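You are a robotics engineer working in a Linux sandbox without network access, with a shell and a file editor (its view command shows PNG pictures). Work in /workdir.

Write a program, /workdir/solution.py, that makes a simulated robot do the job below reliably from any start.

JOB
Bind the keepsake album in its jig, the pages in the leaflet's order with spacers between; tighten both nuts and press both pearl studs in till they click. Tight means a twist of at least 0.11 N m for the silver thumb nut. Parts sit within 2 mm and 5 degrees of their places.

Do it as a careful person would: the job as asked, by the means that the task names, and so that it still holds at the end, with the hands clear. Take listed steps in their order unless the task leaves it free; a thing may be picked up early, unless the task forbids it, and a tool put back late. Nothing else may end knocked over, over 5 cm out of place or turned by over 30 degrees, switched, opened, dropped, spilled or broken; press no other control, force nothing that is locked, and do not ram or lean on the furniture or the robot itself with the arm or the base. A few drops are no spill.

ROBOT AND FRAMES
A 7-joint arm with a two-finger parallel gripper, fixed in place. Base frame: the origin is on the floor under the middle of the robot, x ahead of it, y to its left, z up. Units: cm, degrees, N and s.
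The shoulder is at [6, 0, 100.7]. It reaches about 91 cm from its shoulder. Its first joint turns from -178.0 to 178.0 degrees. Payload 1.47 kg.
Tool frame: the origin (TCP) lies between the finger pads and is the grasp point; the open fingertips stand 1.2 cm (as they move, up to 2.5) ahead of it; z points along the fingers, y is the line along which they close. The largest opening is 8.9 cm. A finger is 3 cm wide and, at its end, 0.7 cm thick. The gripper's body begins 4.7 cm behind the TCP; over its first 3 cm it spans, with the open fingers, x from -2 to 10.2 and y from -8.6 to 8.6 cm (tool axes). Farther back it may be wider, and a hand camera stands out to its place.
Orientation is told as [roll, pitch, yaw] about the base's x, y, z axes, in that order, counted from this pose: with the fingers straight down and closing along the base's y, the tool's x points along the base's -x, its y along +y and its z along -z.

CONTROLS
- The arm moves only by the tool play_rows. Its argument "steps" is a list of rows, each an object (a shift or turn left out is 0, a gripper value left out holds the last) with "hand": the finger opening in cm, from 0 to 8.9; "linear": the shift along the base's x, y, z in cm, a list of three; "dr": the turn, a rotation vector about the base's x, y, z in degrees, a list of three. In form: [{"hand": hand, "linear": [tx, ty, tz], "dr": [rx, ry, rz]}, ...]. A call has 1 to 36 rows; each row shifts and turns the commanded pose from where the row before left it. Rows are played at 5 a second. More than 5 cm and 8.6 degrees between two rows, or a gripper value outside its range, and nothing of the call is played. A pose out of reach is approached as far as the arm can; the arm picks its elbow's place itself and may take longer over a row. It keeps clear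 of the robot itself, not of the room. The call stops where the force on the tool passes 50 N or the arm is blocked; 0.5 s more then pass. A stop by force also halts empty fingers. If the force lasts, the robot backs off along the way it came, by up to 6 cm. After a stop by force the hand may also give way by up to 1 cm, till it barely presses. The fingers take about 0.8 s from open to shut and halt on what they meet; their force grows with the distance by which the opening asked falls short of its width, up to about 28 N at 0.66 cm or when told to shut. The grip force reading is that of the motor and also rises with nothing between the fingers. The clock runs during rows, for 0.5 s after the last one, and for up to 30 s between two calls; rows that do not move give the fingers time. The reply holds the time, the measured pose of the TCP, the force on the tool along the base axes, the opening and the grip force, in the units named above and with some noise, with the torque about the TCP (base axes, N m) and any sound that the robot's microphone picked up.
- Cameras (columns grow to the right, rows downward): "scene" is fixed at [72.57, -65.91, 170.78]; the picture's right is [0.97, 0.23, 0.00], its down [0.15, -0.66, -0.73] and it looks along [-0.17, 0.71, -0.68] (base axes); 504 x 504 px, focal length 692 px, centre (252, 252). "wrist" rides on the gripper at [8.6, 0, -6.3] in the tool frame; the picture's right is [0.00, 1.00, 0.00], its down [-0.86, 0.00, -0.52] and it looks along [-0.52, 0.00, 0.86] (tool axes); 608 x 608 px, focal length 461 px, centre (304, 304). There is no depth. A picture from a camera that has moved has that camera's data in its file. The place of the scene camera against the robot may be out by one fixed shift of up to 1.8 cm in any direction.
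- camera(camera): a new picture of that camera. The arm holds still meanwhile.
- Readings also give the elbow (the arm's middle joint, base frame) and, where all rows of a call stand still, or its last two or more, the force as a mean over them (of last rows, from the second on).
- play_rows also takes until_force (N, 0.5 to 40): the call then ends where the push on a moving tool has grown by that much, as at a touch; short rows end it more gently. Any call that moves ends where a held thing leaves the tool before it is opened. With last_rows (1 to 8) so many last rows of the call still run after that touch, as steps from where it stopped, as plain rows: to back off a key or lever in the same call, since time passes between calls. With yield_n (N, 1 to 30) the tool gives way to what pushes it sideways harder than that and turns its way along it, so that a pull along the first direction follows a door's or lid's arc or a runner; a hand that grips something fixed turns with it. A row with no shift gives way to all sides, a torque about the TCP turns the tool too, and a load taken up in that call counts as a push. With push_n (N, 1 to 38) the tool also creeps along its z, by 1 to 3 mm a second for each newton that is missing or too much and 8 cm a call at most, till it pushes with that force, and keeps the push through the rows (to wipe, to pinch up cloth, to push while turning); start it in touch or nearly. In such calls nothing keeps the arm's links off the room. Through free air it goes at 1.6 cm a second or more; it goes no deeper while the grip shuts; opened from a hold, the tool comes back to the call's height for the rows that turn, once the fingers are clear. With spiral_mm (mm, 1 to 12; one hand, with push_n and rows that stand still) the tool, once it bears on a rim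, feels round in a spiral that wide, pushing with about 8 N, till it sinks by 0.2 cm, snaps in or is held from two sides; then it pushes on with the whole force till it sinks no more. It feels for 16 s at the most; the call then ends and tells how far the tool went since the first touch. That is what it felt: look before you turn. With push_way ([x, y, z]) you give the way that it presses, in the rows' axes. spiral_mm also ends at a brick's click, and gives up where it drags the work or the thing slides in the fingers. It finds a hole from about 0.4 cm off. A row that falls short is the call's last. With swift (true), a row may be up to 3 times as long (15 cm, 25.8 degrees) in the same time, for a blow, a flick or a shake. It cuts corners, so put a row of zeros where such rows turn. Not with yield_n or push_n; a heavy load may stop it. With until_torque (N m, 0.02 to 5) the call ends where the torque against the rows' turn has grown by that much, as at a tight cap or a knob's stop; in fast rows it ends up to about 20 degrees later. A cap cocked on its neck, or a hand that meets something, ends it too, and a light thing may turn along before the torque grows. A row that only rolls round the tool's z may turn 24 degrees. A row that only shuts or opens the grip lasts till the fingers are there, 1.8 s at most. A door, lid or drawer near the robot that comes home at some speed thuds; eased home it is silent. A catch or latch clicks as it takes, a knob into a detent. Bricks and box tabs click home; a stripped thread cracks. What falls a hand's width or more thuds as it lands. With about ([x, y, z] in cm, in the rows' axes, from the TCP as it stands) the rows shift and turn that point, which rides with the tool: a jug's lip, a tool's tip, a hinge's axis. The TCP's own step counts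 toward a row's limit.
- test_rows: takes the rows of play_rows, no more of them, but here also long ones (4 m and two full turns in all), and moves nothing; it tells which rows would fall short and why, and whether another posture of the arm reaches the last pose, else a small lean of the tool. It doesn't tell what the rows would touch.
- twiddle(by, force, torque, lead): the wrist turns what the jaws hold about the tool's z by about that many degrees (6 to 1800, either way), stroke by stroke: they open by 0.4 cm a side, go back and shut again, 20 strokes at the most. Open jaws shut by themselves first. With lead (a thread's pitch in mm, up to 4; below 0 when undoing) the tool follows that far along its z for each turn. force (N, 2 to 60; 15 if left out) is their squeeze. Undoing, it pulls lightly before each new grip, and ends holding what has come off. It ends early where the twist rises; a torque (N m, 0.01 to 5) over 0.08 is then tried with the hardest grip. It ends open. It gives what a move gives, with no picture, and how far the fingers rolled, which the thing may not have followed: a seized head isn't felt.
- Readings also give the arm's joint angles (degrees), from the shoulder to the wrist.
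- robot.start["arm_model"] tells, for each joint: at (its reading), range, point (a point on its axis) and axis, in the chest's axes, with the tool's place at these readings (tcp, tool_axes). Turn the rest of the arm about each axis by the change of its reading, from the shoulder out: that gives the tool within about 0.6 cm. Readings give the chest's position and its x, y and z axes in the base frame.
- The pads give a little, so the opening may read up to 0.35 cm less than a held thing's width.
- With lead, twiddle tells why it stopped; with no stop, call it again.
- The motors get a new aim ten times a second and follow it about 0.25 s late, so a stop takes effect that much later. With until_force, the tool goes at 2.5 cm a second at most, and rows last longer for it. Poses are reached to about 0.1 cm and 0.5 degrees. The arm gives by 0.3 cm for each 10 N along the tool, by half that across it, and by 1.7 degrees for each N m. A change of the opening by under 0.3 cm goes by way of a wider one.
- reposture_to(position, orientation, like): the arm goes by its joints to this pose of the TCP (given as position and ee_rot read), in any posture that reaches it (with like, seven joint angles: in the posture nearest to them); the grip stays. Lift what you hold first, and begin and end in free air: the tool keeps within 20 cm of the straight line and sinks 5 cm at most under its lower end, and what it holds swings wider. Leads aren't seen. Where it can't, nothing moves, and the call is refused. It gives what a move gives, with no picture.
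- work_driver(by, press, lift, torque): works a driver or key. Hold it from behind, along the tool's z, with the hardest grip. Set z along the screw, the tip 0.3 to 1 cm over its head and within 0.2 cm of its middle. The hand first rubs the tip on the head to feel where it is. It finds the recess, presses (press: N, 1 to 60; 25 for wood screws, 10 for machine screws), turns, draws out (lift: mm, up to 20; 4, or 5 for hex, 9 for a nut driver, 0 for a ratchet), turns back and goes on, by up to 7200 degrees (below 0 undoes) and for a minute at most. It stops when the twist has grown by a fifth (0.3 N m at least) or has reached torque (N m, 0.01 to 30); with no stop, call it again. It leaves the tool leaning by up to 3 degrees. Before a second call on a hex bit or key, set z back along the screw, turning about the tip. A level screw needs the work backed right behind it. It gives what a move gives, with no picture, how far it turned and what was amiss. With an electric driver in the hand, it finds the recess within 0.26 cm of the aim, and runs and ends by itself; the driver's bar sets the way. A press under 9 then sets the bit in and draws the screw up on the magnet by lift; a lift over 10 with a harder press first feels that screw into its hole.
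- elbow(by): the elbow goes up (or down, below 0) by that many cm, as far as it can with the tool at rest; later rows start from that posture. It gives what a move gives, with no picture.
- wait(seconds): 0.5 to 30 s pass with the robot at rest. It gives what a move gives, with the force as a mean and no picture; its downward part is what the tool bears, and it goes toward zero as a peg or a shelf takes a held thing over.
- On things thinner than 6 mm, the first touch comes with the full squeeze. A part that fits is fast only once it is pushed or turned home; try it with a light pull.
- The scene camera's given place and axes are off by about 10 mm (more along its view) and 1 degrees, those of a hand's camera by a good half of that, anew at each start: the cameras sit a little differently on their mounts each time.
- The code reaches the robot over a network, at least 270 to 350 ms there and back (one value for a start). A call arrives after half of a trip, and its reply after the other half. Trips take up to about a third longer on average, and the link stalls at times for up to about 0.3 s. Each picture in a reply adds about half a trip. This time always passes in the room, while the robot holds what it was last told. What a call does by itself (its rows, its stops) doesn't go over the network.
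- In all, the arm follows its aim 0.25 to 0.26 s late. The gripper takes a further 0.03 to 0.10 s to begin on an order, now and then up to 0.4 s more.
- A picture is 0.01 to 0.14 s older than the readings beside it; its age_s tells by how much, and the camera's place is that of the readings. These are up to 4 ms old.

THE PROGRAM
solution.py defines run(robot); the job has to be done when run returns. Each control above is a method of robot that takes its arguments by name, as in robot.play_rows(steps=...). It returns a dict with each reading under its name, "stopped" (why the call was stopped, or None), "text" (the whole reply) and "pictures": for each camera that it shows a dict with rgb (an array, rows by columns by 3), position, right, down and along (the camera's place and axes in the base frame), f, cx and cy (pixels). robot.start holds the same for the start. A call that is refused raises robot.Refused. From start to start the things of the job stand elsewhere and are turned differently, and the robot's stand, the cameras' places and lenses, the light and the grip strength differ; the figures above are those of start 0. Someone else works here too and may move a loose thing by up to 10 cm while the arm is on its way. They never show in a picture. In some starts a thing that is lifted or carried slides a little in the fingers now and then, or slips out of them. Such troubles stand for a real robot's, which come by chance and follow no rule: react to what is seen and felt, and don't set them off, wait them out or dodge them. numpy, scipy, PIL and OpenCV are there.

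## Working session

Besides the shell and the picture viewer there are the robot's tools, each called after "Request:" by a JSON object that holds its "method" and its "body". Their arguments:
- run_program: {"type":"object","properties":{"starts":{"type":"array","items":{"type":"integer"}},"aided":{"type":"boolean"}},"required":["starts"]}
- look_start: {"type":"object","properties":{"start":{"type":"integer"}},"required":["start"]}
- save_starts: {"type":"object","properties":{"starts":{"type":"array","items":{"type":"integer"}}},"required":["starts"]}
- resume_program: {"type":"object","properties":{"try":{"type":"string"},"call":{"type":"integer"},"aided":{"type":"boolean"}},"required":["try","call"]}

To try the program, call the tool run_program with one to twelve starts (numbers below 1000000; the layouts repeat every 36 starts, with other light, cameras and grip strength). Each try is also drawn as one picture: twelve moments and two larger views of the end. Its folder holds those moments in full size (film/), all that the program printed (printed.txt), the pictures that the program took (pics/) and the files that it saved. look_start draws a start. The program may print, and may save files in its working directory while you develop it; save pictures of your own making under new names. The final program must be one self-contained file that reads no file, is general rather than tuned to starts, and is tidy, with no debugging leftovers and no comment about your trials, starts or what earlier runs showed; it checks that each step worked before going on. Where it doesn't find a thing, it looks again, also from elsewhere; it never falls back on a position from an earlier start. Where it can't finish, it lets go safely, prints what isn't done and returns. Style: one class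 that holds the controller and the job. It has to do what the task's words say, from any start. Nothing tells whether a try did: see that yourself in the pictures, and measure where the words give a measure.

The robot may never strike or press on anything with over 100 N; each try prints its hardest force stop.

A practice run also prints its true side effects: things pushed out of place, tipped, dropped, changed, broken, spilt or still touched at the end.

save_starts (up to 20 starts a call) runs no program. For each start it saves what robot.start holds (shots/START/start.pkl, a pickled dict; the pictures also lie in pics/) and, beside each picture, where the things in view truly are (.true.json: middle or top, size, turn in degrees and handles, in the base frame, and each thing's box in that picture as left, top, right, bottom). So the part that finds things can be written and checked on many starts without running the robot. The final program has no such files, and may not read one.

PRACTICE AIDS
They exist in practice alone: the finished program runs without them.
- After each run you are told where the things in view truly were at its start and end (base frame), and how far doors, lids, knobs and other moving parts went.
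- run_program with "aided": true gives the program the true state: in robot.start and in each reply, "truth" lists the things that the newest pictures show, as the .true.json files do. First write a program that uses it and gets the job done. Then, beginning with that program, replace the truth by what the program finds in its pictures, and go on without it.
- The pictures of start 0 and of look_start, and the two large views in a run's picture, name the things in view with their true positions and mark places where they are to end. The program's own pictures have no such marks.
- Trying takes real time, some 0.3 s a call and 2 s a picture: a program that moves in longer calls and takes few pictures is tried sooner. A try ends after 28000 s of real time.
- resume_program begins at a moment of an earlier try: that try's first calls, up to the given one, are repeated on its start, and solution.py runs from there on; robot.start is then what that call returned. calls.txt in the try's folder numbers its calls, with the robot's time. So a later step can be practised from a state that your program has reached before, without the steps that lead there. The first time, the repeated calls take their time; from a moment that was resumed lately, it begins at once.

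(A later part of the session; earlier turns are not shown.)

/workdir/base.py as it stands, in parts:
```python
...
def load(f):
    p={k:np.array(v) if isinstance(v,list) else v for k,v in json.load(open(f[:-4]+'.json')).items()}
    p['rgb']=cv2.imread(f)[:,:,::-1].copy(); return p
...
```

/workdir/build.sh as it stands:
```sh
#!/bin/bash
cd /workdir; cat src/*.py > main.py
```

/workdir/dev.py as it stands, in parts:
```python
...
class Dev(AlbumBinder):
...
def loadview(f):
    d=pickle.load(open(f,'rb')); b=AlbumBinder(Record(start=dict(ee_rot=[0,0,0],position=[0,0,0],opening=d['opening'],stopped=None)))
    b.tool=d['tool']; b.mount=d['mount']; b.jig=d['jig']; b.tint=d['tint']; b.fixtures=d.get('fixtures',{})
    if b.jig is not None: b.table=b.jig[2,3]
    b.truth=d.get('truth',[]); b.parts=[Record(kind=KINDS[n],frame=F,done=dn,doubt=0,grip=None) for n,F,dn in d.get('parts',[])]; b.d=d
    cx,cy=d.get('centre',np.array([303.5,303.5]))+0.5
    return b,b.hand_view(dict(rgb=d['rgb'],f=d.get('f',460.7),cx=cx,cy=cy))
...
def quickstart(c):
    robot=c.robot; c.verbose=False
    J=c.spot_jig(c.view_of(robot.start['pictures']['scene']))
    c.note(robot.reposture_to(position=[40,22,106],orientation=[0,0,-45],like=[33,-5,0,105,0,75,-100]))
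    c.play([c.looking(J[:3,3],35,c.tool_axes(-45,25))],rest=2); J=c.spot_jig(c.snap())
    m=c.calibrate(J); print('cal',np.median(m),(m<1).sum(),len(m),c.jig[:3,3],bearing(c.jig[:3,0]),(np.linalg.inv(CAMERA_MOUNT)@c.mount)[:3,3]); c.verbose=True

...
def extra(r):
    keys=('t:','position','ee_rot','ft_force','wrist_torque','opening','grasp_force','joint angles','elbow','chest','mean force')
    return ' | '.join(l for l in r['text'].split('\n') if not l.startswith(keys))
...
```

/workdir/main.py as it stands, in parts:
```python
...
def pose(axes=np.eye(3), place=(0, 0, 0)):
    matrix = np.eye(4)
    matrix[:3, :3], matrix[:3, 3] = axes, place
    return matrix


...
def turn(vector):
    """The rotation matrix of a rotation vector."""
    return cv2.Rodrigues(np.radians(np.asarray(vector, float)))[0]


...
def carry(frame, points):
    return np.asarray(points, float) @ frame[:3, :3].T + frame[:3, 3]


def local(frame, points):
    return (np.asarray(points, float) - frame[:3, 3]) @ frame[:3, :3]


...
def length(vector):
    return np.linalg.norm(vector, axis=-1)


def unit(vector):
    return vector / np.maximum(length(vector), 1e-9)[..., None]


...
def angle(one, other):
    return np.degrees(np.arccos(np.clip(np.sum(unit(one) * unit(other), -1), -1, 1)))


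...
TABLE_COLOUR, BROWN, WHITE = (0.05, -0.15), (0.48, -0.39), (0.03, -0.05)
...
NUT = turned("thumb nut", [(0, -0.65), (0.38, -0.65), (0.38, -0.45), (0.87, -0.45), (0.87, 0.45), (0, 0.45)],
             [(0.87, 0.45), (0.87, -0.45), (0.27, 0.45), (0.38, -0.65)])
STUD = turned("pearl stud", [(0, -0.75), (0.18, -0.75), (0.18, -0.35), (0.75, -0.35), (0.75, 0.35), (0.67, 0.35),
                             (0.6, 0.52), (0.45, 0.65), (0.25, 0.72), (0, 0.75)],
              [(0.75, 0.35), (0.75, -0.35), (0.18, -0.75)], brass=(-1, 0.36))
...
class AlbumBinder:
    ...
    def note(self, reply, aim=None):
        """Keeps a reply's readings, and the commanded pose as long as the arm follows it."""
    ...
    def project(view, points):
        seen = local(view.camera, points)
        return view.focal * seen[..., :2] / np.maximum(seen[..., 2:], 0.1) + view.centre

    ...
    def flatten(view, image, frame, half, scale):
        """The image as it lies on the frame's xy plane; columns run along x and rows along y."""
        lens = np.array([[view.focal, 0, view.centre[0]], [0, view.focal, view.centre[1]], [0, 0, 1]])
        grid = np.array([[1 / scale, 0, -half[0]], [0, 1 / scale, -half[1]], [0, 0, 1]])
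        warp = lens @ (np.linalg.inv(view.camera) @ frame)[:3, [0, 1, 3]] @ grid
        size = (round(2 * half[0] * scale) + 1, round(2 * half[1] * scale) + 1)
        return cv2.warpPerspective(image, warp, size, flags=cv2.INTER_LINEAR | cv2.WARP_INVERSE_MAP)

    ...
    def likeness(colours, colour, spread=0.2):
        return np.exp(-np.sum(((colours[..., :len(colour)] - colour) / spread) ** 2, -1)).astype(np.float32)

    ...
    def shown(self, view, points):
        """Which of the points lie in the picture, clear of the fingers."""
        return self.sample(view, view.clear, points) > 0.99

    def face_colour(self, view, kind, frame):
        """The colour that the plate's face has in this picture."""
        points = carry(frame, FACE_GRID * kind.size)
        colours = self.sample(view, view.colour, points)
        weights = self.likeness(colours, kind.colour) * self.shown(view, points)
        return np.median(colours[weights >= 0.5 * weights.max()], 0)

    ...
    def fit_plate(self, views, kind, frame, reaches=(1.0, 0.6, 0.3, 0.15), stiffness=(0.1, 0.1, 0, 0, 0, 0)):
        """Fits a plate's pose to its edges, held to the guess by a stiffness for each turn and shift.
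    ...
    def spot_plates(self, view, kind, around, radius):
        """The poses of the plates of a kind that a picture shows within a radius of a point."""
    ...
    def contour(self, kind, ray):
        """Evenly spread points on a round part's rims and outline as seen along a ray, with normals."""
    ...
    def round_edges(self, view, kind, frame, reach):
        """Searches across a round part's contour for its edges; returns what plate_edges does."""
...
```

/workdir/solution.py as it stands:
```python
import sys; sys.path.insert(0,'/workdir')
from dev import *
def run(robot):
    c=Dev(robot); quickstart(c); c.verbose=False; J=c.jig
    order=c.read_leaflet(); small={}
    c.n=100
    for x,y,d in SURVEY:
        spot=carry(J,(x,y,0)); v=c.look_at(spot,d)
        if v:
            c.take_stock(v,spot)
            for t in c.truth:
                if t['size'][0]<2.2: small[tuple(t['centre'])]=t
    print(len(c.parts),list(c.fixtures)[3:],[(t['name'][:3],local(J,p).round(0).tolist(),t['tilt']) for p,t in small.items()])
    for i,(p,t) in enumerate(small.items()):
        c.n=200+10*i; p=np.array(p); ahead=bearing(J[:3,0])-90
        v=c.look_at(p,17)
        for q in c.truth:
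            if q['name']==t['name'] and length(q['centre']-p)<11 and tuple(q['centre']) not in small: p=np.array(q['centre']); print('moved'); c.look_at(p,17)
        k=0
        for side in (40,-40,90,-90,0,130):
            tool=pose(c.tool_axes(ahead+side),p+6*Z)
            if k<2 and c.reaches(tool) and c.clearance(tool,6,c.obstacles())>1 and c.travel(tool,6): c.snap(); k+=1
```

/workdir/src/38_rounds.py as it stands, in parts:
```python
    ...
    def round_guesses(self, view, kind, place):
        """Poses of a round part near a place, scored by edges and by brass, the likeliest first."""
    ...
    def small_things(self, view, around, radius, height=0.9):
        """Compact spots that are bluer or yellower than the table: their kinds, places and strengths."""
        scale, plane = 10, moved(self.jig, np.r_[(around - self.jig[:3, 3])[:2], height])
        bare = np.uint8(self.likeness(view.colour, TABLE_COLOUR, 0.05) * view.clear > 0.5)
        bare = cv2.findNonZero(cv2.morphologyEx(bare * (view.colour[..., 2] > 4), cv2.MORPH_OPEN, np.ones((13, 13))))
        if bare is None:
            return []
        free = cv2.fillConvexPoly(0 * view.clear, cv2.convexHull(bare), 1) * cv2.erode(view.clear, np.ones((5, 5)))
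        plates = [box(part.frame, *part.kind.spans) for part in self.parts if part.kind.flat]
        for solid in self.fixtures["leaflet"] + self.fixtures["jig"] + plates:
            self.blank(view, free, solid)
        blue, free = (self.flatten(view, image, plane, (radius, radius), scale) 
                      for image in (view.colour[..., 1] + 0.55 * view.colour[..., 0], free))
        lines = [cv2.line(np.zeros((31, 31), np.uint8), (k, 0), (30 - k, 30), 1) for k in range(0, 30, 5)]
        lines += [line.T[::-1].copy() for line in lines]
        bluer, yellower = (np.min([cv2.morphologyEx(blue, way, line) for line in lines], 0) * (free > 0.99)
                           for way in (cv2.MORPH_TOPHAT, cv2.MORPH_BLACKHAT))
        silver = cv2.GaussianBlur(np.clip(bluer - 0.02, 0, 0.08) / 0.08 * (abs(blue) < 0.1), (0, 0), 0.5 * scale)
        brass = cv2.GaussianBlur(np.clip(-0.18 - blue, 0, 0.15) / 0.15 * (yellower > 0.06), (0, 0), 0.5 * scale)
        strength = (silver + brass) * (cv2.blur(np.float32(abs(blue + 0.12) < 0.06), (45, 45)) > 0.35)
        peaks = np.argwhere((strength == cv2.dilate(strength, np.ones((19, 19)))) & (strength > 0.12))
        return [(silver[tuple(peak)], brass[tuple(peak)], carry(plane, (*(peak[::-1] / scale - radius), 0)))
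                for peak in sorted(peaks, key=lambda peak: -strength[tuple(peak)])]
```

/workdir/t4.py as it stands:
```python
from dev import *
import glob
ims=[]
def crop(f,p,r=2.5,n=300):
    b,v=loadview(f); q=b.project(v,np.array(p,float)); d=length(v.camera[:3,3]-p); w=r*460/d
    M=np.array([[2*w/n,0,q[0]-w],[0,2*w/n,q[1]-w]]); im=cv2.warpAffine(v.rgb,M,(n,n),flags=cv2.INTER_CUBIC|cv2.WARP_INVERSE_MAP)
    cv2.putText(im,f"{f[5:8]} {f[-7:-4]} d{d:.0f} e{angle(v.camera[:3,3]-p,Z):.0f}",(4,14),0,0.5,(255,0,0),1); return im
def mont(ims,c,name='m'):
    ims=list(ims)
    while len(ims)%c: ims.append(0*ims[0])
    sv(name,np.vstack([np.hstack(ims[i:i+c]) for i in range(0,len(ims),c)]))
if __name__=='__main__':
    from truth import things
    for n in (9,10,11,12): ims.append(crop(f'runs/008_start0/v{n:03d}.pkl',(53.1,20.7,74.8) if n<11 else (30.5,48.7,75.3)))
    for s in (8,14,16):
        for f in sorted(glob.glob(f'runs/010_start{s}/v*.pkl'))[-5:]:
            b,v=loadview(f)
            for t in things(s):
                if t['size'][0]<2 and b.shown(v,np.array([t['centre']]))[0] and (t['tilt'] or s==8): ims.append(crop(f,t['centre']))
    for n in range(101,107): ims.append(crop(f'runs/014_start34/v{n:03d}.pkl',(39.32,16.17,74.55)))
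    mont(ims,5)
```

```bash
cd /workdir && python3 - <<'E'
s=open('src/38_rounds.py').read()
i=s.index("        blue, free = (")
j=s.index("        peaks = np.argwhere((strength")
s=s[:i]+'''        colour, free = (self.flatten(view, image, plane, (radius, radius), scale) for image in (view.colour, free))
        red, blue, light = cv2.split(colour)
        lines = [cv2.line(np.zeros((31, 31), np.uint8), (k, 0), (30 - k, 30), 1) for k in range(0, 30, 5)]
        lines += [line.T[::-1].copy() for line in lines]
        bluer, yellower = (np.min([cv2.morphologyEx(blue, way, line) for line in lines], 0) * (free > 0.99)
                           for way in (cv2.MORPH_TOPHAT, cv2.MORPH_BLACKHAT))
        silver = np.clip(bluer - 0.02, 0, 0.08) / 0.08 * (abs(blue) < 0.13)
        brass = np.clip(yellower - 0.03, 0, 0.12) / 0.12 * (blue + 0.55 * red < -0.16) * (light > brightness - 0.75)
        silver, brass = (cv2.GaussianBlur(image, (0, 0), 0.5 * scale) for image in (silver, brass))
        ground = self.likeness(colour, TABLE_COLOUR, 0.07) + self.likeness(colour, BROWN, 0.2)
        strength = (silver + brass) * (cv2.blur(ground, (45, 45)) > 0.3)
'''+s[j:]
s=s.replace("        free = cv2.fillConvexPoly","        brightness = np.median(view.colour[bare[..., 1], bare[..., 0], 2])\n        free = cv2.fillConvexPoly")
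open('src/38_rounds.py','w').write(s)
E
./build.sh; sed -i 's/30 if c/20 if c/' t6.py; OMP_NUM_THREADS=1 python3 t6.py
```

```text
s 38
0.19 0.03 103/v101 0; 0.38 0.00 86/v101 31; 0.40 0.00 86/v102 31; 0.50 0.00 73/v104 0; 0.54 0.00 73/v103 0; 0.55 0.00 82/v102 0
brass range [0.   0.   0.   0.   0.03] silver [0.19 0.39 0.68 0.84 0.85]
p 47
0.08 0.07 77/v101 0; 0.00 0.18 88/v103 0; 0.00 0.19 87/v102 0; 0.05 0.18 100/v103 0; 0.16 0.08 104/v102 0; 0.19 0.06 100/v102 0
brass range [0.06 0.08 0.23 0.38 0.78] silver [0.   0.   0.08 0.25 0.29]
x 2
0.18 0.00 80/v101 [-26, 6]; 0.14 0.00 80/v101 [-27, 5]
m 4
0.00 0.00 72/v102 ('s', [294.0, 606.0]); 0.00 0.00 77/v101 ('s', [230.0, 3.0]); 0.00 0.00 80/v101 ('s', [267.0, 177.0]); 0.00 0.00 80/v102 ('s', [316.0, 420.0])
```

```bash
cd /workdir && sed -i 's/self.likeness(colour, BROWN, 0.2)/self.likeness(colour, BROWN, 0.3)/; s/(strength > 0.12)/(strength > 0.08)/' src/38_rounds.py && cat >> src/38_rounds.py <<'E'

    def confirm_round(self, views, kind, place):
        """The pose of a round part that two or more views show near a place, or None."""
        eye, best, support = views[0].camera[:3, 3], None, 0.55
        firsts = self.round_guesses(views[0], kind, place)
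        seconds = self.round_guesses(views[1], kind, place)
        return firsts, seconds
E
./build.sh; OMP_NUM_THREADS=1 python3 t6.py; cat > t8.py <<'E'
from t4 import *
import glob,time
from multiprocessing import Pool
def one(f):
    b,v=loadview(f)
    c=[t for t in b.truth if t['size'][0]<2.2]
    if not c: return f+' none'
    t=min(c,key=lambda t:length(b.project(v,np.array(t['centre']))-v.centre)); p=np.array(t['centre'])
    if not b.shown(v,p[None])[0] or length(p-v.camera[:3,3])>19: return None
    S=b.small_things(v,p,4); s=min(S,key=lambda s:length(s[2]-p)) if S else None
    if s is None: return f+' no blob'
    kind=NUT if t['name'][0]=='s' else STUD; other=STUD if kind is NUT else NUT
    t0=time.time(); g=b.round_guesses(v,kind,s[2]); dt=time.time()-t0; o=b.round_guesses(v,other,s[2])
    F,q=b.fit_plate([v],kind,g[0][1],(0.2,0.12,0.08),(0.02,0.02,0,0,0,0))
    return (t['name'][0],t['tilt'],f[14:-4],round(s[0],2),round(s[1],2),round(g[0][0]),round(o[0][0]),round(angle(g[0][1][:3,2],Z)),round(angle(F[:3,2],Z)),(F[:3,3]-p).round(2),round(q,2),round(dt,1))
if __name__=='__main__':
    R=[r for r in Pool(2).map(one,sorted(glob.glob(f'runs/019_start*/v2*.pkl'))) if r]
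    print([r for r in R if isinstance(r,str)]); R=[r for r in R if not isinstance(r,str)]
    for c in 'sp':
        L=[r for r in R if r[0]==c]; print(c,len(L),'score',np.percentile([r[5] for r in L],[0,10,50]),'margin',np.percentile([r[5]-r[6] for r in L],[0,10,50]),'err',np.median([r[9] for r in L],0),np.std([r[9] for r in L],0),'q',np.percentile([r[10] for r in L],[0,10,50]),'t',L[0][-1])
        for r in L:
            if abs(r[8]-r[1])>6 or r[1] or r[5]-r[6]<8: print('  ',*r[1:-1])
E
OMP_NUM_THREADS=1 python3 t8.py
```

```text
s 40
0.19 0.03 103/v101 0; 0.38 0.00 86/v101 31; 0.40 0.00 86/v102 31; 0.50 0.00 73/v104 0; 0.54 0.00 73/v103 0; 0.55 0.00 82/v102 0
brass range [0.   0.   0.   0.   0.03] silver [0.19 0.4  0.7  0.86 0.86]
p 47
0.08 0.07 77/v101 0; 0.00 0.18 88/v103 0; 0.00 0.19 87/v102 0; 0.05 0.18 100/v103 0; 0.16 0.08 104/v102 0; 0.19 0.06 100/v102 0
brass range [0.06 0.08 0.23 0.38 0.78] silver [0.   0.   0.08 0.25 0.29]
x 1
0.00 0.09 80/v103 [20, -7]
m 2
0.00 0.00 72/v102 ('s', [294.0, 606.0]); 0.00 0.00 77/v101 ('s', [230.0, 3.0])
['runs/019_start86/v203.pkl no blob']
s 51 score [13. 23. 37.] margin [ 9. 21. 31.] err [0.02 0.03 0.37] [2.82 1.16 4.5 ] q [0. 0. 0.] t 1.8
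   0 100/v201 0.73 0.0 49 2 10 10 [-0.02 -0.07  0.39] 0.0
   0 100/v202 0.8 0.0 35 14 2 11 [0.12 5.67 8.2 ] 0.28
   0 100/v231 0.64 0.0 49 3 13 13 [0.02 0.03 0.39] 0.0
   0 103/v201 0.72 0.0 47 1 13 13 [-0.05  0.09  0.36] 0.0
   0 103/v221 0.69 0.0 44 4 10 10 [-0.09 -0.04  0.37] 0.0
   0 104/v221 0.76 0.0 45 0 9 9 [0.   0.   0.42] 0.0
   0 104/v223 0.7 0.0 17 -5 3 24 [ 7.96  0.78 11.4 ] 0.0
   0 72/v221 0.86 0.0 47 2 13 13 [-0.02  0.07 -0.44] 0.0
   0 73/v201 0.7 0.0 41 -1 12 12 [-0.07  0.02  0.38] 0.0
   0 73/v221 0.7 0.0 38 -2 11 11 [ 0.05 -0.05  0.38] 0.0
   0 73/v222 0.76 0.0 34 4 3 14 [0.99 5.25 7.39] 0.0
   0 77/v221 0.74 0.0 43 1 9 9 [-0.09 -0.05  0.36] 0.0
   0 77/v223 0.65 0.0 28 1 9 20 [ 7.09 -0.25 11.44] 0.0
   0 80/v201 0.76 0.0 47 2 11 11 [-0.07  0.02  0.41] 0.0
   0 80/v203 0.67 0.0 19 -2 9 35 [ 9.07  1.11 11.94] 0.0
   0 80/v221 0.83 0.0 49 4 9 9 [-0.08  0.03 -0.39] 0.0
   0 80/v222 0.86 0.0 35 15 14 14 [ 0.01 -0.59 -0.46] 0.0
   0 80/v223 0.85 0.0 35 16 36 36 [-0.78 -0.2  -0.43] 0.0
   0 82/v211 0.7 0.0 42 3 9 9 [-0.07 -0.02  0.37] 0.0
   0 82/v213 0.45 0.0 25 -6 6 12 [ 7.8   1.31 10.77] 0.0
   0 82/v231 0.68 0.0 43 3 10 10 [-0.04  0.14  0.37] 0.0
   31 86/v201 0.32 0.0 26 3 12 6 [-0.63 -0.11 15.53] 0.57
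   31 86/v202 0.13 0.0 39 8 26 31 [-0.    0.25  0.27] 0.97
   0 86/v221 0.77 0.0 43 -2 10 10 [-0.02  0.02  0.41] 0.0
   0 86/v223 0.58 0.0 23 -5 2 9 [3.63 0.13 5.14] 0.3
   0 87/v201 0.72 0.0 39 -4 10 10 [-0.05 -0.05  0.38] 0.0
   0 87/v221 0.73 0.0 38 -3 14 14 [0.   0.1  0.38] 0.0
   90 88/v221 0.62 0.0 13 4 85 85 [ 0.01 -0.44  0.27] 0.72
   0 98/v202 0.69 0.0 43 -1 11 11 [-0.02  0.07  0.37] 0.0
   0 98/v211 0.84 0.0 44 1 14 14 [ 0.12  0.07 -0.43] 0.0
   0 98/v213 0.68 0.0 26 6 13 13 [-0.53 -0.13 -0.53] 0.0
p 51 score [15. 24. 27.] margin [ 7.  8. 18.] err [0.07 0.08 1.09] [2.67 1.92 4.91] q [0. 0. 0.] t 1.0
   0 100/v211 0.28 0.1 25 17 25 25 [0.03 0.11 0.09] 0.0
   0 100/v221 0.33 0.1 24 12 9 9 [-0.05  0.05  0.09] 0.0
   0 100/v222 0.02 0.26 21 9 4 16 [0.2  5.67 8.43] 0.0
   0 103/v211 0.15 0.2 31 23 25 25 [-1.82 -4.77  0.97] 0.0
   0 103/v231 0.09 0.13 27 18 12 12 [-0.04 -0.05  0.06] 0.0
   0 103/v233 0.0 0.37 25 9 5 8 [4.93 0.48 6.95] 0.0
   0 104/v231 0.16 0.12 23 12 13 13 [-0.1  -0.04  0.12] 0.0
   0 104/v233 0.0 0.12 15 0 9 9 [-0.04 -0.02  0.28] 0.0
   0 72/v212 0.02 0.28 27 8 1 17 [0.3  5.87 8.08] 0.0
   0 72/v213 0.12 0.07 33 8 4 8 [2.91 0.35 3.8 ] 0.61
   0 73/v211 0.44 0.1 26 13 13 9 [ 0.06  0.07 -1.01] 0.0
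   0 73/v212 0.03 0.18 31 6 4 16 [1.1  6.07 8.38] 0.0
   0 77/v212 0.03 0.13 35 9 6 14 [0.89 4.28 7.1 ] 0.0
   0 77/v233 0.0 0.15 25 7 5 11 [ 5.51 -0.23  8.82] 0.0
   0 80/v211 0.46 0.1 24 17 14 12 [-0.65 -0.52 16.52] 0.0
   0 80/v212 0.02 0.26 25 5 1 22 [0.2  6.46 8.48] 0.0
   0 80/v213 0.08 0.16 28 5 5 24 [ 9.1   1.3  11.96] 0.0
   180 80/v231 0.0 0.73 53 1 170 170 [-0.03 -0.07  0.11] 0.0
   180 80/v232 0.0 0.73 55 -7 171 176 [0.1  1.56 2.08] 0.65
   180 80/v233 0.0 0.75 60 -1 178 149 [ 8.72  1.18 11.62] 0.0
   0 82/v201 0.38 0.11 28 20 15 15 [0.07 0.02 0.07] 0.0
   0 82/v221 0.25 0.13 29 14 13 13 [-0.03  0.07  0.06] 0.0
   0 86/v211 0.4 0.12 27 19 24 24 [-0.    0.07  0.1 ] 0.0
   0 86/v212 0.07 0.33 26 7 2 21 [-7.01  1.11  9.87] 0.0
   0 86/v231 0.32 0.1 24 12 12 12 [0.04 0.05 0.1 ] 0.0
   0 86/v233 0.06 0.08 34 6 3 8 [4.27 0.13 5.94] 0.39
   0 87/v211 0.41 0.11 25 12 11 11 [-0.05 -0.    0.08] 0.0
   0 88/v211 0.47 0.12 28 15 15 7 [-0.21 -0.64 11.99] 0.0
   0 88/v213 0.06 0.13 34 6 0 8 [4.47 0.11 5.97] 0.0
   0 88/v231 0.28 0.13 27 16 12 12 [-0.03 -0.06  0.07] 0.0
   0 98/v221 0.24 0.13 25 18 13 13 [0.08 0.06 0.07] 0.0
   0 98/v222 0.01 0.38 24 6 5 13 [-4.88  0.23  6.33] 0.3
   0 98/v231 0.4 0.13 29 19 16 16 [ 0.04 -0.    0.07] 0.0
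```

```bash
cd /workdir && cat > t9.py <<'E'
from t4 import *
b,v=loadview('runs/019_start100/v201.pkl')
t=min([t for t in b.truth if t['size'][0]<2.2],key=lambda t:length(b.project(v,np.array(t['centre']))-v.centre)); p=np.array(t['centre'])
F=pose(place=p+(0.03,0,0.15))
E=b.round_edges(v,NUT,F,0.2); print([e.shape for e in E],E[5].mean(),E[3][:10])
print(b.fit_plate([v],NUT,F,(0.2,)),b.dbg)
E
python3 t9.py; grep -n "edges" src/35_plates.py
```

```text
[(67, 3), (67, 3), (67, 3), (67,), (67,), (67,)] 1.0 [3 3 3 0 0 0 0 0 0 0]
(array([[ 0.  ,  1.  , -0.02, 42.96],
       [-1.  ,  0.  , -0.04, 19.04],
       [-0.04,  0.02,  1.  , 91.05],
       [ 0.  ,  0.  ,  0.  ,  1.  ]]), np.float64(0.5671641791044776)) (array([1.  , 0.44, 0.35, 0.5 ]), np.float64(-0.0))
24:    def plate_edges(self, view, kind, frame, reach):
25:        """Searches across the outline for the plate's edges, each seen as a plane through the camera.
55:        """Fits a plate's pose to its edges, held to the guess by a stiffness for each turn and shift.
60:        edges = self.plate_edges if kind.flat else self.round_edges
63:                *(edges(view, kind, frame, reach) for view in views)))
```

```bash
cd /workdir && sed -i 's/(0.02,0.02,0,0,0,0)/(0.1,0.1,9,0,0,0)/' t8.py && sed -i "s/if abs(r\[8\]-r\[1\])>6 or r\[1\] or r\[5\]-r\[6\]<8: print('  ',\*r\[1:-1\])/if abs(r[8]-r[1])>12 or r[1] or r[10]<0.6: print('  ',*r[1:-1])/" t8.py && OMP_NUM_THREADS=1 python3 t8.py
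```

```text
['runs/019_start86/v203.pkl no blob']
s 51 score [13. 23. 37.] margin [ 9. 21. 31.] err [-0.01  0.02  0.3 ] [0.21 0.1  0.33] q [0.55 0.87 0.94] t 1.8
   0 80/v223 0.85 0.0 35 16 36 42 [-1.33 -0.3  -1.08] 0.55
   31 86/v201 0.32 0.0 26 3 12 12 [-0.23  0.32  0.09] 0.77
   31 86/v202 0.13 0.0 39 8 26 32 [-0.02  0.15  0.14] 0.97
   90 88/v221 0.62 0.0 13 4 85 84 [-0.06 -0.36 -0.9 ] 0.68
p 51 score [15. 24. 27.] margin [ 7.  8. 18.] err [ 0.01 -0.02 -0.53] [0.14 0.14 0.5 ] q [0.   0.88 0.96] t 1.8
   0 100/v211 0.28 0.1 25 17 25 14 [ 0.12  0.15 -1.26] 1.0
   0 103/v211 0.15 0.2 31 23 25 30 [-0.34  0.04  0.51] 0.78
   0 104/v233 0.0 0.12 15 0 9 3 [ 0.09  0.09 -0.6 ] 0.0
   180 80/v231 0.0 0.73 53 1 170 175 [ 0.07 -0.04 -1.26] 0.97
   180 80/v232 0.0 0.73 55 -7 171 179 [ 0.03 -0.6  -0.71] 0.98
   180 80/v233 0.0 0.75 60 -1 178 178 [-0.38 -0.15 -0.53] 0.98
   0 98/v231 0.4 0.13 29 19 16 17 [ 0.41 -0.12 -1.44] 1.0
```

```bash
cd /workdir && cat > t9.py <<'E'
from t4 import *
import glob
def over(b,v,kind,F,r=1.5,n=300):
    p=F[:3,3]; q=b.project(v,p); w=r*460/length(v.camera[:3,3]-p)
    M=np.array([[2*w/n,0,q[0]-w],[0,2*w/n,q[1]-w]]); im=cv2.warpAffine(v.rgb,M,(n,n),flags=cv2.INTER_CUBIC|cv2.WARP_INVERSE_MAP)
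    pts,_=b.contour(kind,unit(local(F,v.camera[:3,3])))
    for x in (b.project(v,carry(F,pts))-M[:,2])/M[0,0]: cv2.circle(im,tuple((x*16).astype(int)),20,(0,255,255) if kind is STUD else (255,0,0),-1,cv2.LINE_AA,4)
    return im
if __name__=='__main__':
  ims=[]
  for s,i in ((87,21),(80,23),(87,20),(86,20),(72,21),(72,22)):
    V=[loadview(f) for f in sorted(glob.glob(f'runs/019_start{s}/v{i}*.pkl'))]; b,v=V[0]; V=[x[1] for x in V]
    t=min([t for t in b.truth if t['size'][0]<2.2],key=lambda t:length(b.project(v,np.array(t['centre']))-v.centre)); p=np.array(t['centre'])
    kind=NUT if t['name'][0]=='s' else STUD
    F=b.round_guesses(V[1],kind,p)[0][1]
    F,q=b.fit_plate(V,kind,F,(0.3,0.2,0.12,0.08),(.1,.1,9,0,0,0)); print(s,t['tilt'],F[:3,3]-p,angle(F[:3,2],Z),q)
    ims+=[over(b,v,kind,F) for v in V]
  mont(ims,6)
E
python3 t9.py
```

```text
87 0 [-0.05 -0.06 -0.11] 2.7785193673354533 0.8697916666666666
80 180 [ 0.03 -0.08  0.01] 178.68986821331788 0.8836206896551724
87 0 [0.02 0.01 0.16] 0.8458334426398146 0.907258064516129
86 31 [-0.02  0.04 -0.01] 30.64547457371365 0.9070631970260223
72 0 [ 0.06 -0.02 -0.02] 2.3179230468570458 0.7979274611398963Traceback (most recent call last):
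  File "/workdir/t9.py", line 15, in <module>
    F=b.round_guesses(V[1],kind,p)[0][1]
                      ~^^^
IndexError: list index out of range
```

View /workdir/v/m.png

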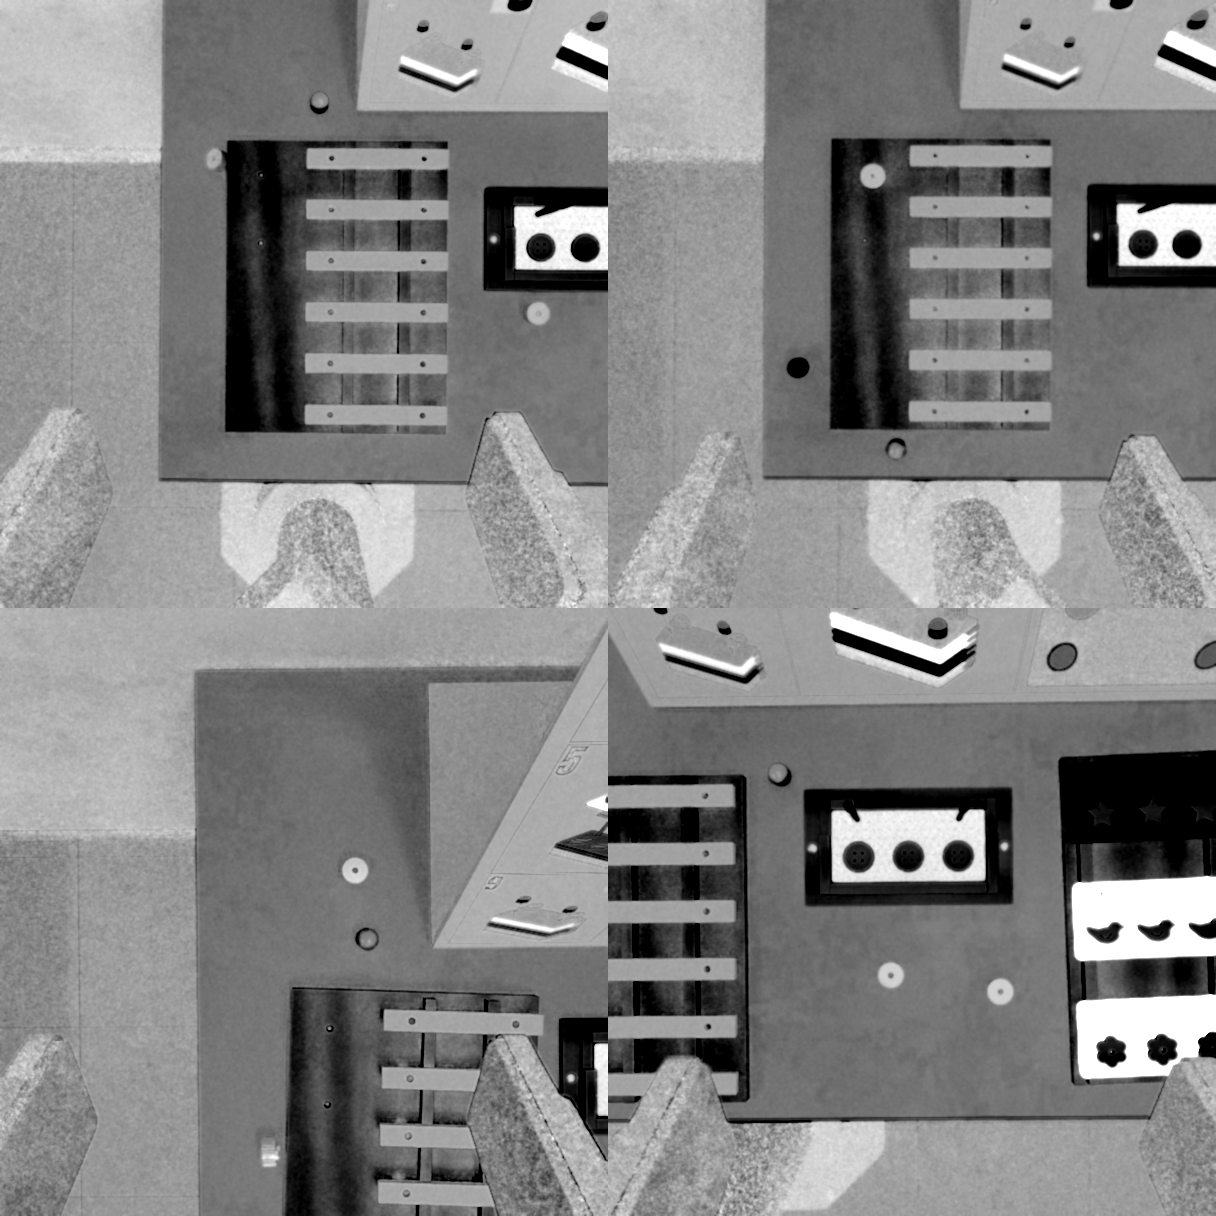

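```bash
cd /workdir && sed -i 's/,(72,22))/,(73,21))/' t9.py && python3 t9.py | tail -1; tail -8 runs/019_start72/calls.txt | cut -c1-200
```

```text
73 0 [ 0.02 -0.02 -0.11] 2.9394399198492236 0.8333333333333334
56 143.9 s play_rows
57 145.6 s play_rows
58 148.4 s play_rows
59 150.0 s play_rows
60 151.7 s play_rows
61 153.3 s play_rows
62 155.1 s play_rows
63 156.8 s play_rows
```

View /workdir/v/m.png

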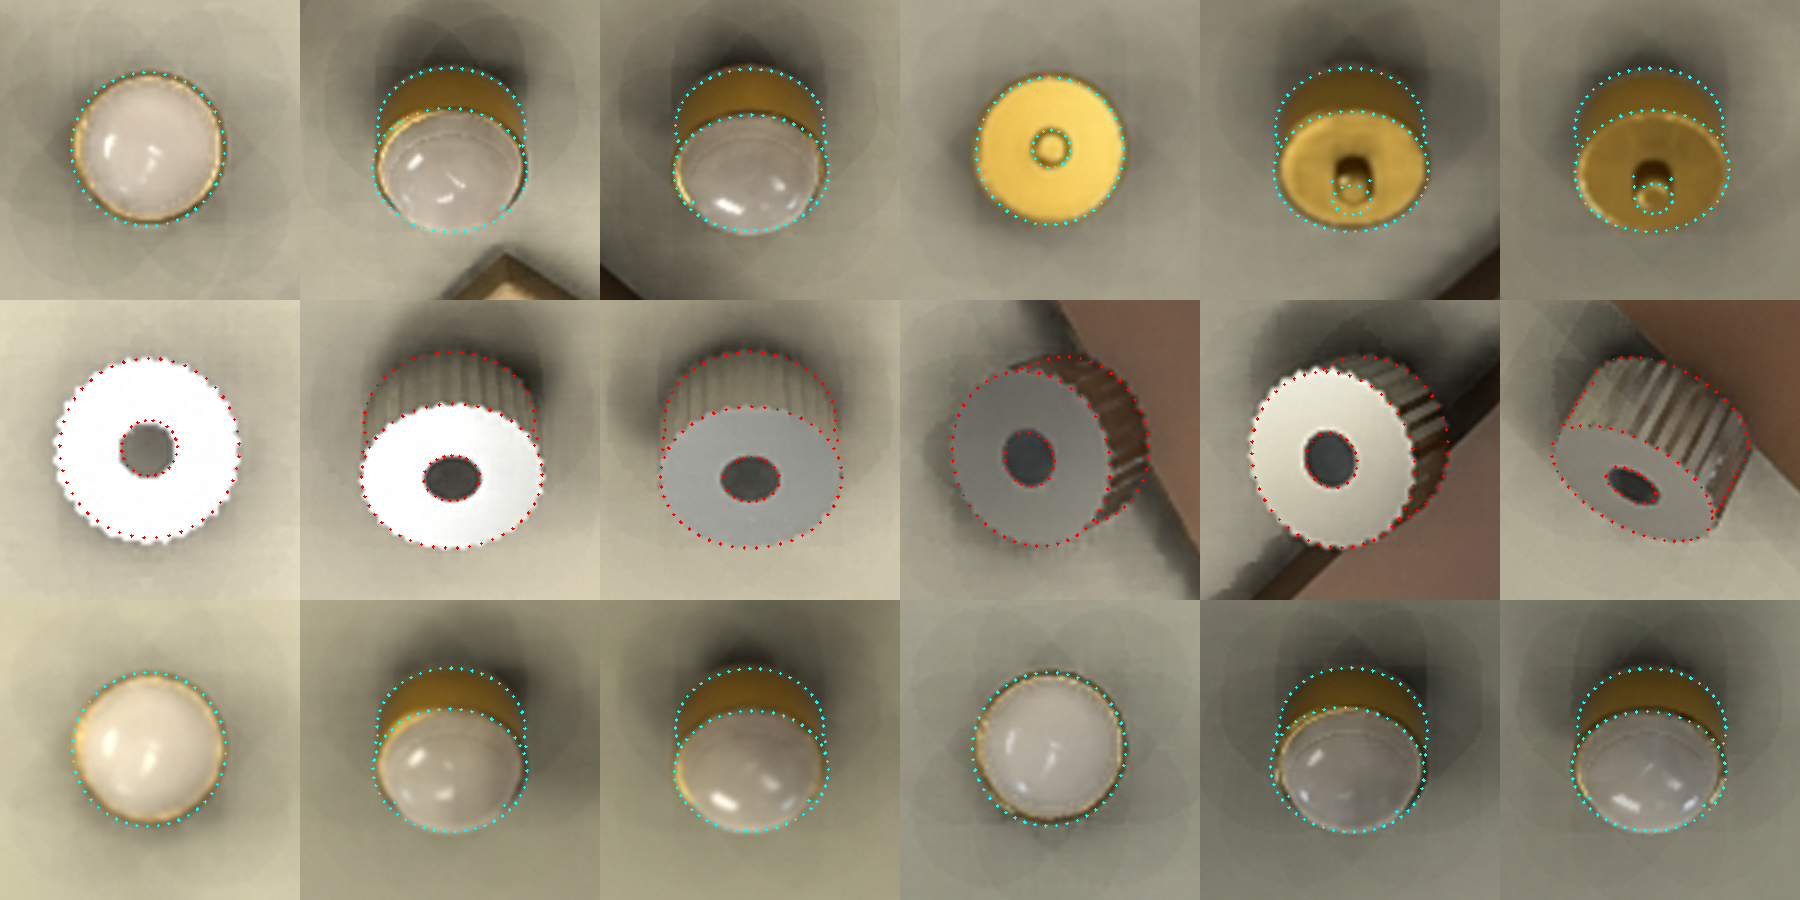

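```bash
cd /workdir && python3 - <<'E'
s=open('solution.py').read()
s=s.replace("    c=Dev(robot); quickstart(c)","""    class D(Dev):
        def travel(s,goal,opening=None):
            ok=super().travel(goal,opening); r=s.reading
            print(int(ok),local(s.jig,goal[:3,3]).round(0),np.round(r['joint angles']).astype(int),np.round(r['elbow']).astype(int),'' if ok else (round(length(goal[:3,3]-s.tool[:3,3]),1),extra(r)[:300])); return ok
    c=D(robot); quickstart(c)""")
open('solution.py','w').write(s)
E
```

```text
(no output)
```

Request:
{"method": "run_program", "body": {"starts": [72], "aided": true}}

```text
start 72: the program ran to its end; ended at 152 s after 63 calls; force stops 0; side effects: none; picture: runs/020_start72/film.png
truly, at the start (base frame, cm): spacer strip middle [33.7, 38.4, 75.8], turned -45.0 degrees; pink page middle [77.6, 9.2, 75.9], turned -46.0 degrees; spacer strip middle [36.6, 41.2, 75.8], turned -45.0 degrees; yellow page middle [74.1, 24.7, 75.9], turned -46.0 degrees; spacer strip middle [39.4, 44.0, 75.8], turned -45.0 degrees; green page middle [71.6, 3.5, 75.9], turned -46.0 degrees; spacer strip middle [42.3, 46.8, 75.8], turned -45.0 degrees; blue page middle [68.2, 19.0, 75.9], turned -46.0 degrees; spacer strip middle [45.1, 49.7, 75.8], turned -45.0 degrees; purple page middle [62.3, 13.3, 75.9], turned -46.0 degrees; spacer strip middle [48.0, 52.5, 75.8], turned -45.0 degrees; front cover middle [88.8, 16.9, 75.3], turned -71.0 degrees; silver thumb nut middle [30.5, 48.7, 75.3], turned 90.0 degrees; pearl stud middle [53.1, 20.7, 74.8], turned -13.0 degrees; silver thumb nut middle [34.7, 54.0, 75.3], turned 35.0 degrees; pearl stud middle [51.2, 61.0, 74.8], turned 92.0 degrees
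truly, at the end (base frame, cm): pink page middle [77.6, 9.2, 75.9], turned -46.0 degrees; spacer strip middle [36.6, 41.2, 75.8], turned -45.0 degrees; yellow page middle [74.1, 24.7, 75.9], turned -46.0 degrees; spacer strip middle [39.4, 44.0, 75.8], turned -45.0 degrees; green page middle [71.6, 3.5, 75.9], turned -46.0 degrees; spacer strip middle [42.3, 46.8, 75.8], turned -45.0 degrees; blue page middle [68.2, 19.0, 75.9], turned -46.0 degrees; spacer strip middle [45.1, 49.7, 75.8], turned -45.0 degrees; purple page middle [62.3, 13.3, 75.9], turned -46.0 degrees; spacer strip middle [48.0, 52.5, 75.8], turned -45.0 degrees; front cover middle [88.8, 16.9, 75.3], turned -71.0 degrees; pearl stud middle [53.1, 20.7, 74.8], turned -13.0 degrees; silver thumb nut middle [34.7, 54.0, 75.3], turned 35.0 degrees; pearl stud middle [51.2, 61.0, 74.8], turned 92.0 degrees; spacer rest middle [38.7, 47.6, 74.8], turned -45.0 degrees; back cover middle [55.9, 35.8, 77.2], turned -45.0 degrees
ach, approached as far as the arm can: row 2 (row 2: joint 1 at its end (1 is at the shoulder); short by 0.3 cm and 3.0 degrees) | joints allow a turn about the tool's z of: [170.0, -170.0]")
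0 [-23.  10.   8.] [175 -85 -90 103 -84  74   5] [ 36   3 103] (np.float64(13.0), "out of reach, approached as far as the arm can: row 2 (row 2: joint 1 at its end (1 is at the shoulder); short by 0.6 cm and 3.0 degrees) | joints allow a turn about the tool's z of: [170.0, -180.0]")
0 [-25.  12.   8.] [175 -84 -90 103 -84  74   5] [ 36   3 103] (np.float64(14.4), "out of reach, approached as far as the arm can: row 2 (row 2: joint 1 at its end (1 is at the shoulder); short by 0.7 cm and 5.0 degrees) | joints allow a turn about the tool's z of: [170.0, -180.0]")
0 [-21.   9.   7.] [ 175  -93  -88  103 -110   74   34] [ 36   3 100] (np.float64(5.5), "out of reach, approached as far as the arm can: row 8 (row 8: joint 1 at its end (1 is at the shoulder); short by 1.0 cm and 5.0 degrees) | joints allow a turn about the tool's z of: [140.0, -210.0]")
0 [-24.   9.   7.] [ 175  -90  -89  103 -108   72   36] [ 36   3 101] (np.float64(5.9), "out of reach, approached as far as the arm can: row 2 (row 2: joint 1 at its end (1 is at the shoulder); short by 0.6 cm and 5.0 degrees) | joints allow a turn about the tool's z of: [140.0, -210.0]")
0 [-26.  11.   7.] [ 175  -92  -88  103 -110   74   36] [ 36   3 100] (np.float64(8.7), "out of reach, approached as far as the arm can: row 2 (row 2: joint 1 at its end (1 is at the shoulder); short by 0.6 cm and 5.0 degrees) | joints allow a turn about the tool's z of: [140.0, -210.0]")
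0 [-24.   8.   6.] [ 175  -92  -88  103 -110   74   36] [ 36   3 100] (np.float64(5.4), "out of reach, approached as far as the arm can: row 2 (row 2: joint 1 at its end (1 is at the shoulder); short by 0.5 cm and 4.0 degrees) | joints allow a turn about the tool's z of: [140.0, -210.0]")
0 [-27.  11.   6.] [ 176  -92  -88  103 -110   74   37] [ 36   3 100] (np.float64(8.8), "out of reach, approached as far as the arm can: row 2 (row 2: joint 1 at its end (1 is at the shoulder); short by 0.6 cm and 5.0 degrees) | joints allow a turn about the tool's z of: [140.0, -210.0]")
0 [-28.  10.   5.] [ 175  -92  -88  103 -110   74   37] [ 36   3 100] (np.float64(9.3), "out of reach, approached as far as the arm can: row 2 (row 2: joint 1 at its end (1 is at the shoulder); short by 0.5 cm and 5.0 degrees) | joints allow a turn about the tool's z of: [140.0, -210.0]")
```

```bash
cd /workdir && cut -c1-90 runs/020_start72/printed.txt | head -22; python3 -c "
import pickle
st=pickle.load(open('shots/0/start.pkl','rb')); print(st['arm_model'])"
```

```text
cal 0.19448074843785434 168 168 [55.79 35.72 73.93] -44.92769674706143 [-0.3  -0.2   0.05]
1 [-9. -5. 39.] [ 165   29 -124  131  -33   13   64] [ -4   7 128] 
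1 [-21. -10.  28.] [ 175   23 -119  131   24   32   -3] [ -3   5 129] 
1 [-25.   8.  24.] [ 98  37 -50  90  32  37  -4] [  7  20 122] 
1 [ 1. -9. 24.] [101 -17 -68 134 -20  23   0] [ 12  -6 130] 
1 [29. -9. 30.] [ 126  -36 -106   95  -22   48  -27] [ 21 -12 124] 
1 [40.  1. 30.] [ 164  -53 -133   50  -37   58    3] [ 32  -3 116] 
12 ['leaflet', 'spacer rest', 'page rest'] [('sil', [-27.0, -9.0, 1.0], 0), ('pea', [9.0, 
0 [-29. -13.   9.] [175 -62 -91 130 -98  83 114] [ 32   3 114] (np.float64(4.0), "out of r
0 [-31. -12.   9.] [175 -63 -90 130 -99  84 114] [ 32   3 114] (np.float64(6.0), "out of r
1 [-22. -11.   9.] [151 -88 -92 128 -86  56  -8] [ 34 -10 102] 
0 [-27.  -9.   7.] [175 -74 -93 110 -76  75  15] [ 35   3 108] (np.float64(1.1), "out of r
0 [-27.  -9.   7.] [175 -76 -92 110 -78  77  19] [ 35   3 108] (np.float64(1.1), "out of r
0 [-27.  -9.   7.] [175 -76 -92 110 -77  77  17] [ 35   3 108] (np.float64(1.2), "out of r
0 [-27.  -9.   7.] [175 -76 -92 110 -78  78  21] [ 35   3 107] (np.float64(1.4), "out of r
0 [-27.  -9.   7.] [175 -76 -92 110 -78  78  23] [ 35   3 108] (np.float64(1.4), "out of r
0 [-27.  -9.   7.] [175 -76 -92 110 -78  78  19] [ 35   3 108] (np.float64(1.6), "out of r
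1 [ 12. -17.   8.] [107 -91 -92 130 -82  60 -21] [ 19 -26 100] 
1 [  9. -13.   7.] [138 -74 -93 112 -76  82 -17] [ 30 -15 108] 
1 [  9. -13.   7.] [138 -68 -96 112 -72  77  62] [ 30 -14 111] 
0 [-30.  -7.   9.] [ 175  -74  -90  125 -103   89  107] [ 35   3 109] (np.float64(6.5), "o
0 [-32.  -5.   9.] [ 175  -74  -90  125 -103   89  107] [ 34   3 109] (np.float64(9.1), "o
{'at': [63.03, -28.73, 0.77, 141.42, 0.38, 67.38, -116.44], 'range': [[-175.0, 175.0], [-116.0, 118.0], [-175.0, 175.0], [-3.0, 181.0], [-175.0, 175.0], [-95.0, 178.0], [-175.0, 175.0]], 'point': [[6.0, 0.0, 0.0], [6.0, 0.0, 0.0], [-0.39, -12.55, 25.69], [1.64, -8.42, 28.22], [16.99, 22.58, 22.15], [16.99, 22.58, 22.15], [20.37, 29.37, 12.44]], 'axis': [[0.0, 0.0, 1.0], [-0.8913, 0.4535, 0.0], [-0.218, -0.4284, 0.8769], [-0.8965, 0.4429, -0.0065], [0.4109, 0.826, -0.3858], [-0.8954, 0.4452, -0.0004], [-0.0003, -0.0014, -1.0]], 'slides': [False, False, False, False, False, False, False], 'tcp': [20.37, 29.35, -2.54], 'tool_axes': [[-1.0, -0.0001, 0.0003], [-0.0001, 1.0, -0.0014], [-0.0003, -0.0014, -1.0]]}
```

```bash
cd /workdir && python3 - <<'E'
s=open('solution.py').read()
s=s.replace("""extra(r)[:300])); return ok""","""extra(r)[:100]),end=' ')
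            if abs(r['joint angles'][2])>20:
                T=s.tool; t=r['t']; r=s.note(robot.elbow(by=20)); print('->',np.round(r['joint angles']).astype(int),(s.tool-T)[:3,3],round(r['t']-t,1),r['stopped'] or '',end='')
            print(); return ok""").replace("np.round(r['elbow']).astype(int),","")
s=s.replace("    order=c.read","    print(np.round(c.reading['joint angles'])); order=c.read")
open('solution.py','w').write(s)
E
```

```text
(no output)
```

Request:
{"method": "run_program", "body": {"starts": [72], "aided": true}}

```text
start 72: the program ran to its end; ended at 144 s after 59 calls; force stops 0; side effects: none; picture: runs/021_start72/film.png
truly, at the start (base frame, cm): spacer strip middle [33.7, 38.4, 75.8], turned -45.0 degrees; pink page middle [77.6, 9.2, 75.9], turned -46.0 degrees; spacer strip middle [36.6, 41.2, 75.8], turned -45.0 degrees; yellow page middle [74.1, 24.7, 75.9], turned -46.0 degrees; spacer strip middle [39.4, 44.0, 75.8], turned -45.0 degrees; green page middle [71.6, 3.5, 75.9], turned -46.0 degrees; spacer strip middle [42.3, 46.8, 75.8], turned -45.0 degrees; blue page middle [68.2, 19.0, 75.9], turned -46.0 degrees; spacer strip middle [45.1, 49.7, 75.8], turned -45.0 degrees; purple page middle [62.3, 13.3, 75.9], turned -46.0 degrees; spacer strip middle [48.0, 52.5, 75.8], turned -45.0 degrees; front cover middle [88.8, 16.9, 75.3], turned -71.0 degrees; silver thumb nut middle [30.5, 48.7, 75.3], turned 90.0 degrees; pearl stud middle [53.1, 20.7, 74.8], turned -13.0 degrees; silver thumb nut middle [34.7, 54.0, 75.3], turned 35.0 degrees; pearl stud middle [51.2, 61.0, 74.8], turned 92.0 degrees
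truly, at the end (base frame, cm): spacer strip middle [33.7, 38.4, 75.8], turned -45.0 degrees; pink page middle [77.6, 9.2, 75.9], turned -46.0 degrees; spacer strip middle [36.6, 41.2, 75.8], turned -45.0 degrees; yellow page middle [74.1, 24.7, 75.9], turned -46.0 degrees; spacer strip middle [39.4, 44.0, 75.8], turned -45.0 degrees; green page middle [71.6, 3.5, 75.9], turned -46.0 degrees; spacer strip middle [42.3, 46.8, 75.8], turned -45.0 degrees; blue page middle [68.2, 19.0, 75.9], turned -46.0 degrees; spacer strip middle [45.1, 49.7, 75.8], turned -45.0 degrees; purple page middle [62.3, 13.3, 75.9], turned -46.0 degrees; spacer strip middle [48.0, 52.5, 75.8], turned -45.0 degrees; front cover middle [88.8, 16.9, 75.3], turned -71.0 degrees; silver thumb nut middle [30.5, 48.7, 75.3], turned 90.0 degrees; pearl stud middle [53.1, 20.7, 74.8], turned -13.0 degrees; silver thumb nut middle [34.7, 54.0, 75.3], turned 35.0 degrees; pearl stud middle [51.2, 61.0, 74.8], turned 92.0 degrees
cal 0.158586960419143 168 168 [55.8  35.71 74.02] -44.95072788601157 [-0.28 -0.32  0.01]
[ 70.  57. -45.  64.  11.  78.  85.]
1 [-9. -5. 39.] [116 -25 -52 125 -89  54  93]  -> [ 89 -16 -32 126 -81  42  92] [ 0.    0.01 -0.04] 1.6 
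1 [-21. -10.  28.] [104 -14 -43 130 -32  34  38]  -> [104 -14 -43 130 -32  34  38] [0.   0.   0.01] 1.1 
1 [-25.   8.  24.] [ 89  32 -37  91  18  34   3]  -> [ 84  30 -30  91  12  33   8] [ 0.01 -0.02  0.01] 1.3 
1 [ 1. -9. 24.] [ 73  -8 -40 134   5  22 -18]  -> [ 73  -8 -40 134   5  22 -18] [-0.01  0.    0.  ] 1.1 
1 [29. -9. 30.] [ 48  26 -57  91  52  61 -68]  -> [ 16  17 -15  93  32  52 -59] [ 0.02 -0.06  0.01] 1.8 
1 [40.  1. 30.] [ 15  47 -22  50  27  55 -20]  -> [ 15  47 -22  51  27  55 -20] [-0.01 -0.01  0.  ] 1.1 
12 ['leaflet', 'page rest'] [('sil', [-27.0, -9.0, 1.0], 0), ('pea', [9.0, -13.0, 1.0], 0), ('sil', [-28.0, -2.0, 1.0], 0), ('pea', [-21.0, 15.0, 1.0], 0)]
1 [-29. -13.   8.] [ 94  15 -22 131 -50  28 102]  -> [ 94  15 -22 131 -50  28 102] [0.   0.   0.01] 1.2 
1 [-27.  -9.   7.] [ 58  26   6 110  -3  45 -20]  
1 [-27.  -9.   7.] [ 69  26  -7 110   4  45  55]  
1 [ 12. -17.   8.] [  13   13   -1  133   57   33 -112]  
1 [  9. -13.   7.] [ 35  22 -11 118   6  41 -65]  
1 [  9. -13.   7.] [ 47  23 -24 118  14  42   9]  -> [ 47  23 -24 118  14  42   9] [ 0.    0.   -0.01] 1.2 
1 [-30.  -7.   8.] [107  29 -39 119 -23  23  79]  -> [101  27 -33 119 -30  24  84] [ 0.   -0.01 -0.01] 1.3 
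1 [-28.  -2.   7.] [ 57  37   6  91  -4  52 -20]  
1 [-28.  -2.   7.] [69 37 -8 91  6 52 53]  
1 [-23.  10.   8.] [ 77  48 -23  85 -13  29  60]  -> [ 71  47 -15  84 -24  30  66] [ 0.02 -0.04 -0.03] 1.3
```

```bash
cd /workdir && cat > t10.py <<'E'
from t4 import *
import glob
for d in sorted(glob.glob('runs/019_start*'))+['runs/021_start72']:
  o=d[14:]
  for n,k in ((101,SPACER_REST),(104,PAGE_REST)):
    b,v=loadview(f'{d}/v{n}.pkl'); t=[t for t in b.truth if t['name']==k.name][0]; c=np.array(t['centre'])
    F0=pose(turn(Z*t['yaw']),c); F,q=b.fit_plate([v],k,F0,(1,.6,.3,.15)); dbg=b.dbg
    S=b.spot_plates(v,k,c+(2,2,0),23)
    o+=f" | {len(S)} {b.face_colour(v,k,F0)[:2]} q{q:.2f} {dbg[0]} {dbg[1]} dz{F[2,3]-c[2]:.1f}"
  print(o)
E
python3 t10.py
```

```text
100 | 0 [ 0.3  -0.28] q0.96 [1.   1.   0.75 1.  ] 0.08 dz-0.1 | 1 [ 0.3  -0.28] q0.76 [0.96 0.75 0.67 0.5 ] -0.01 dz-0.1Traceback (most recent call last):
  File "/workdir/t10.py", line 6, in <module>
    b,v=loadview(f'{d}/v{n}.pkl'); t=[t for t in b.truth if t['name']==k.name][0]; c=np.array(t['centre'])
                                     ~~~~~~~~~~~~~~~~~~~~~~~~~~~~~~~~~~~~~~~~~^^^
IndexError: list index out of range
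```

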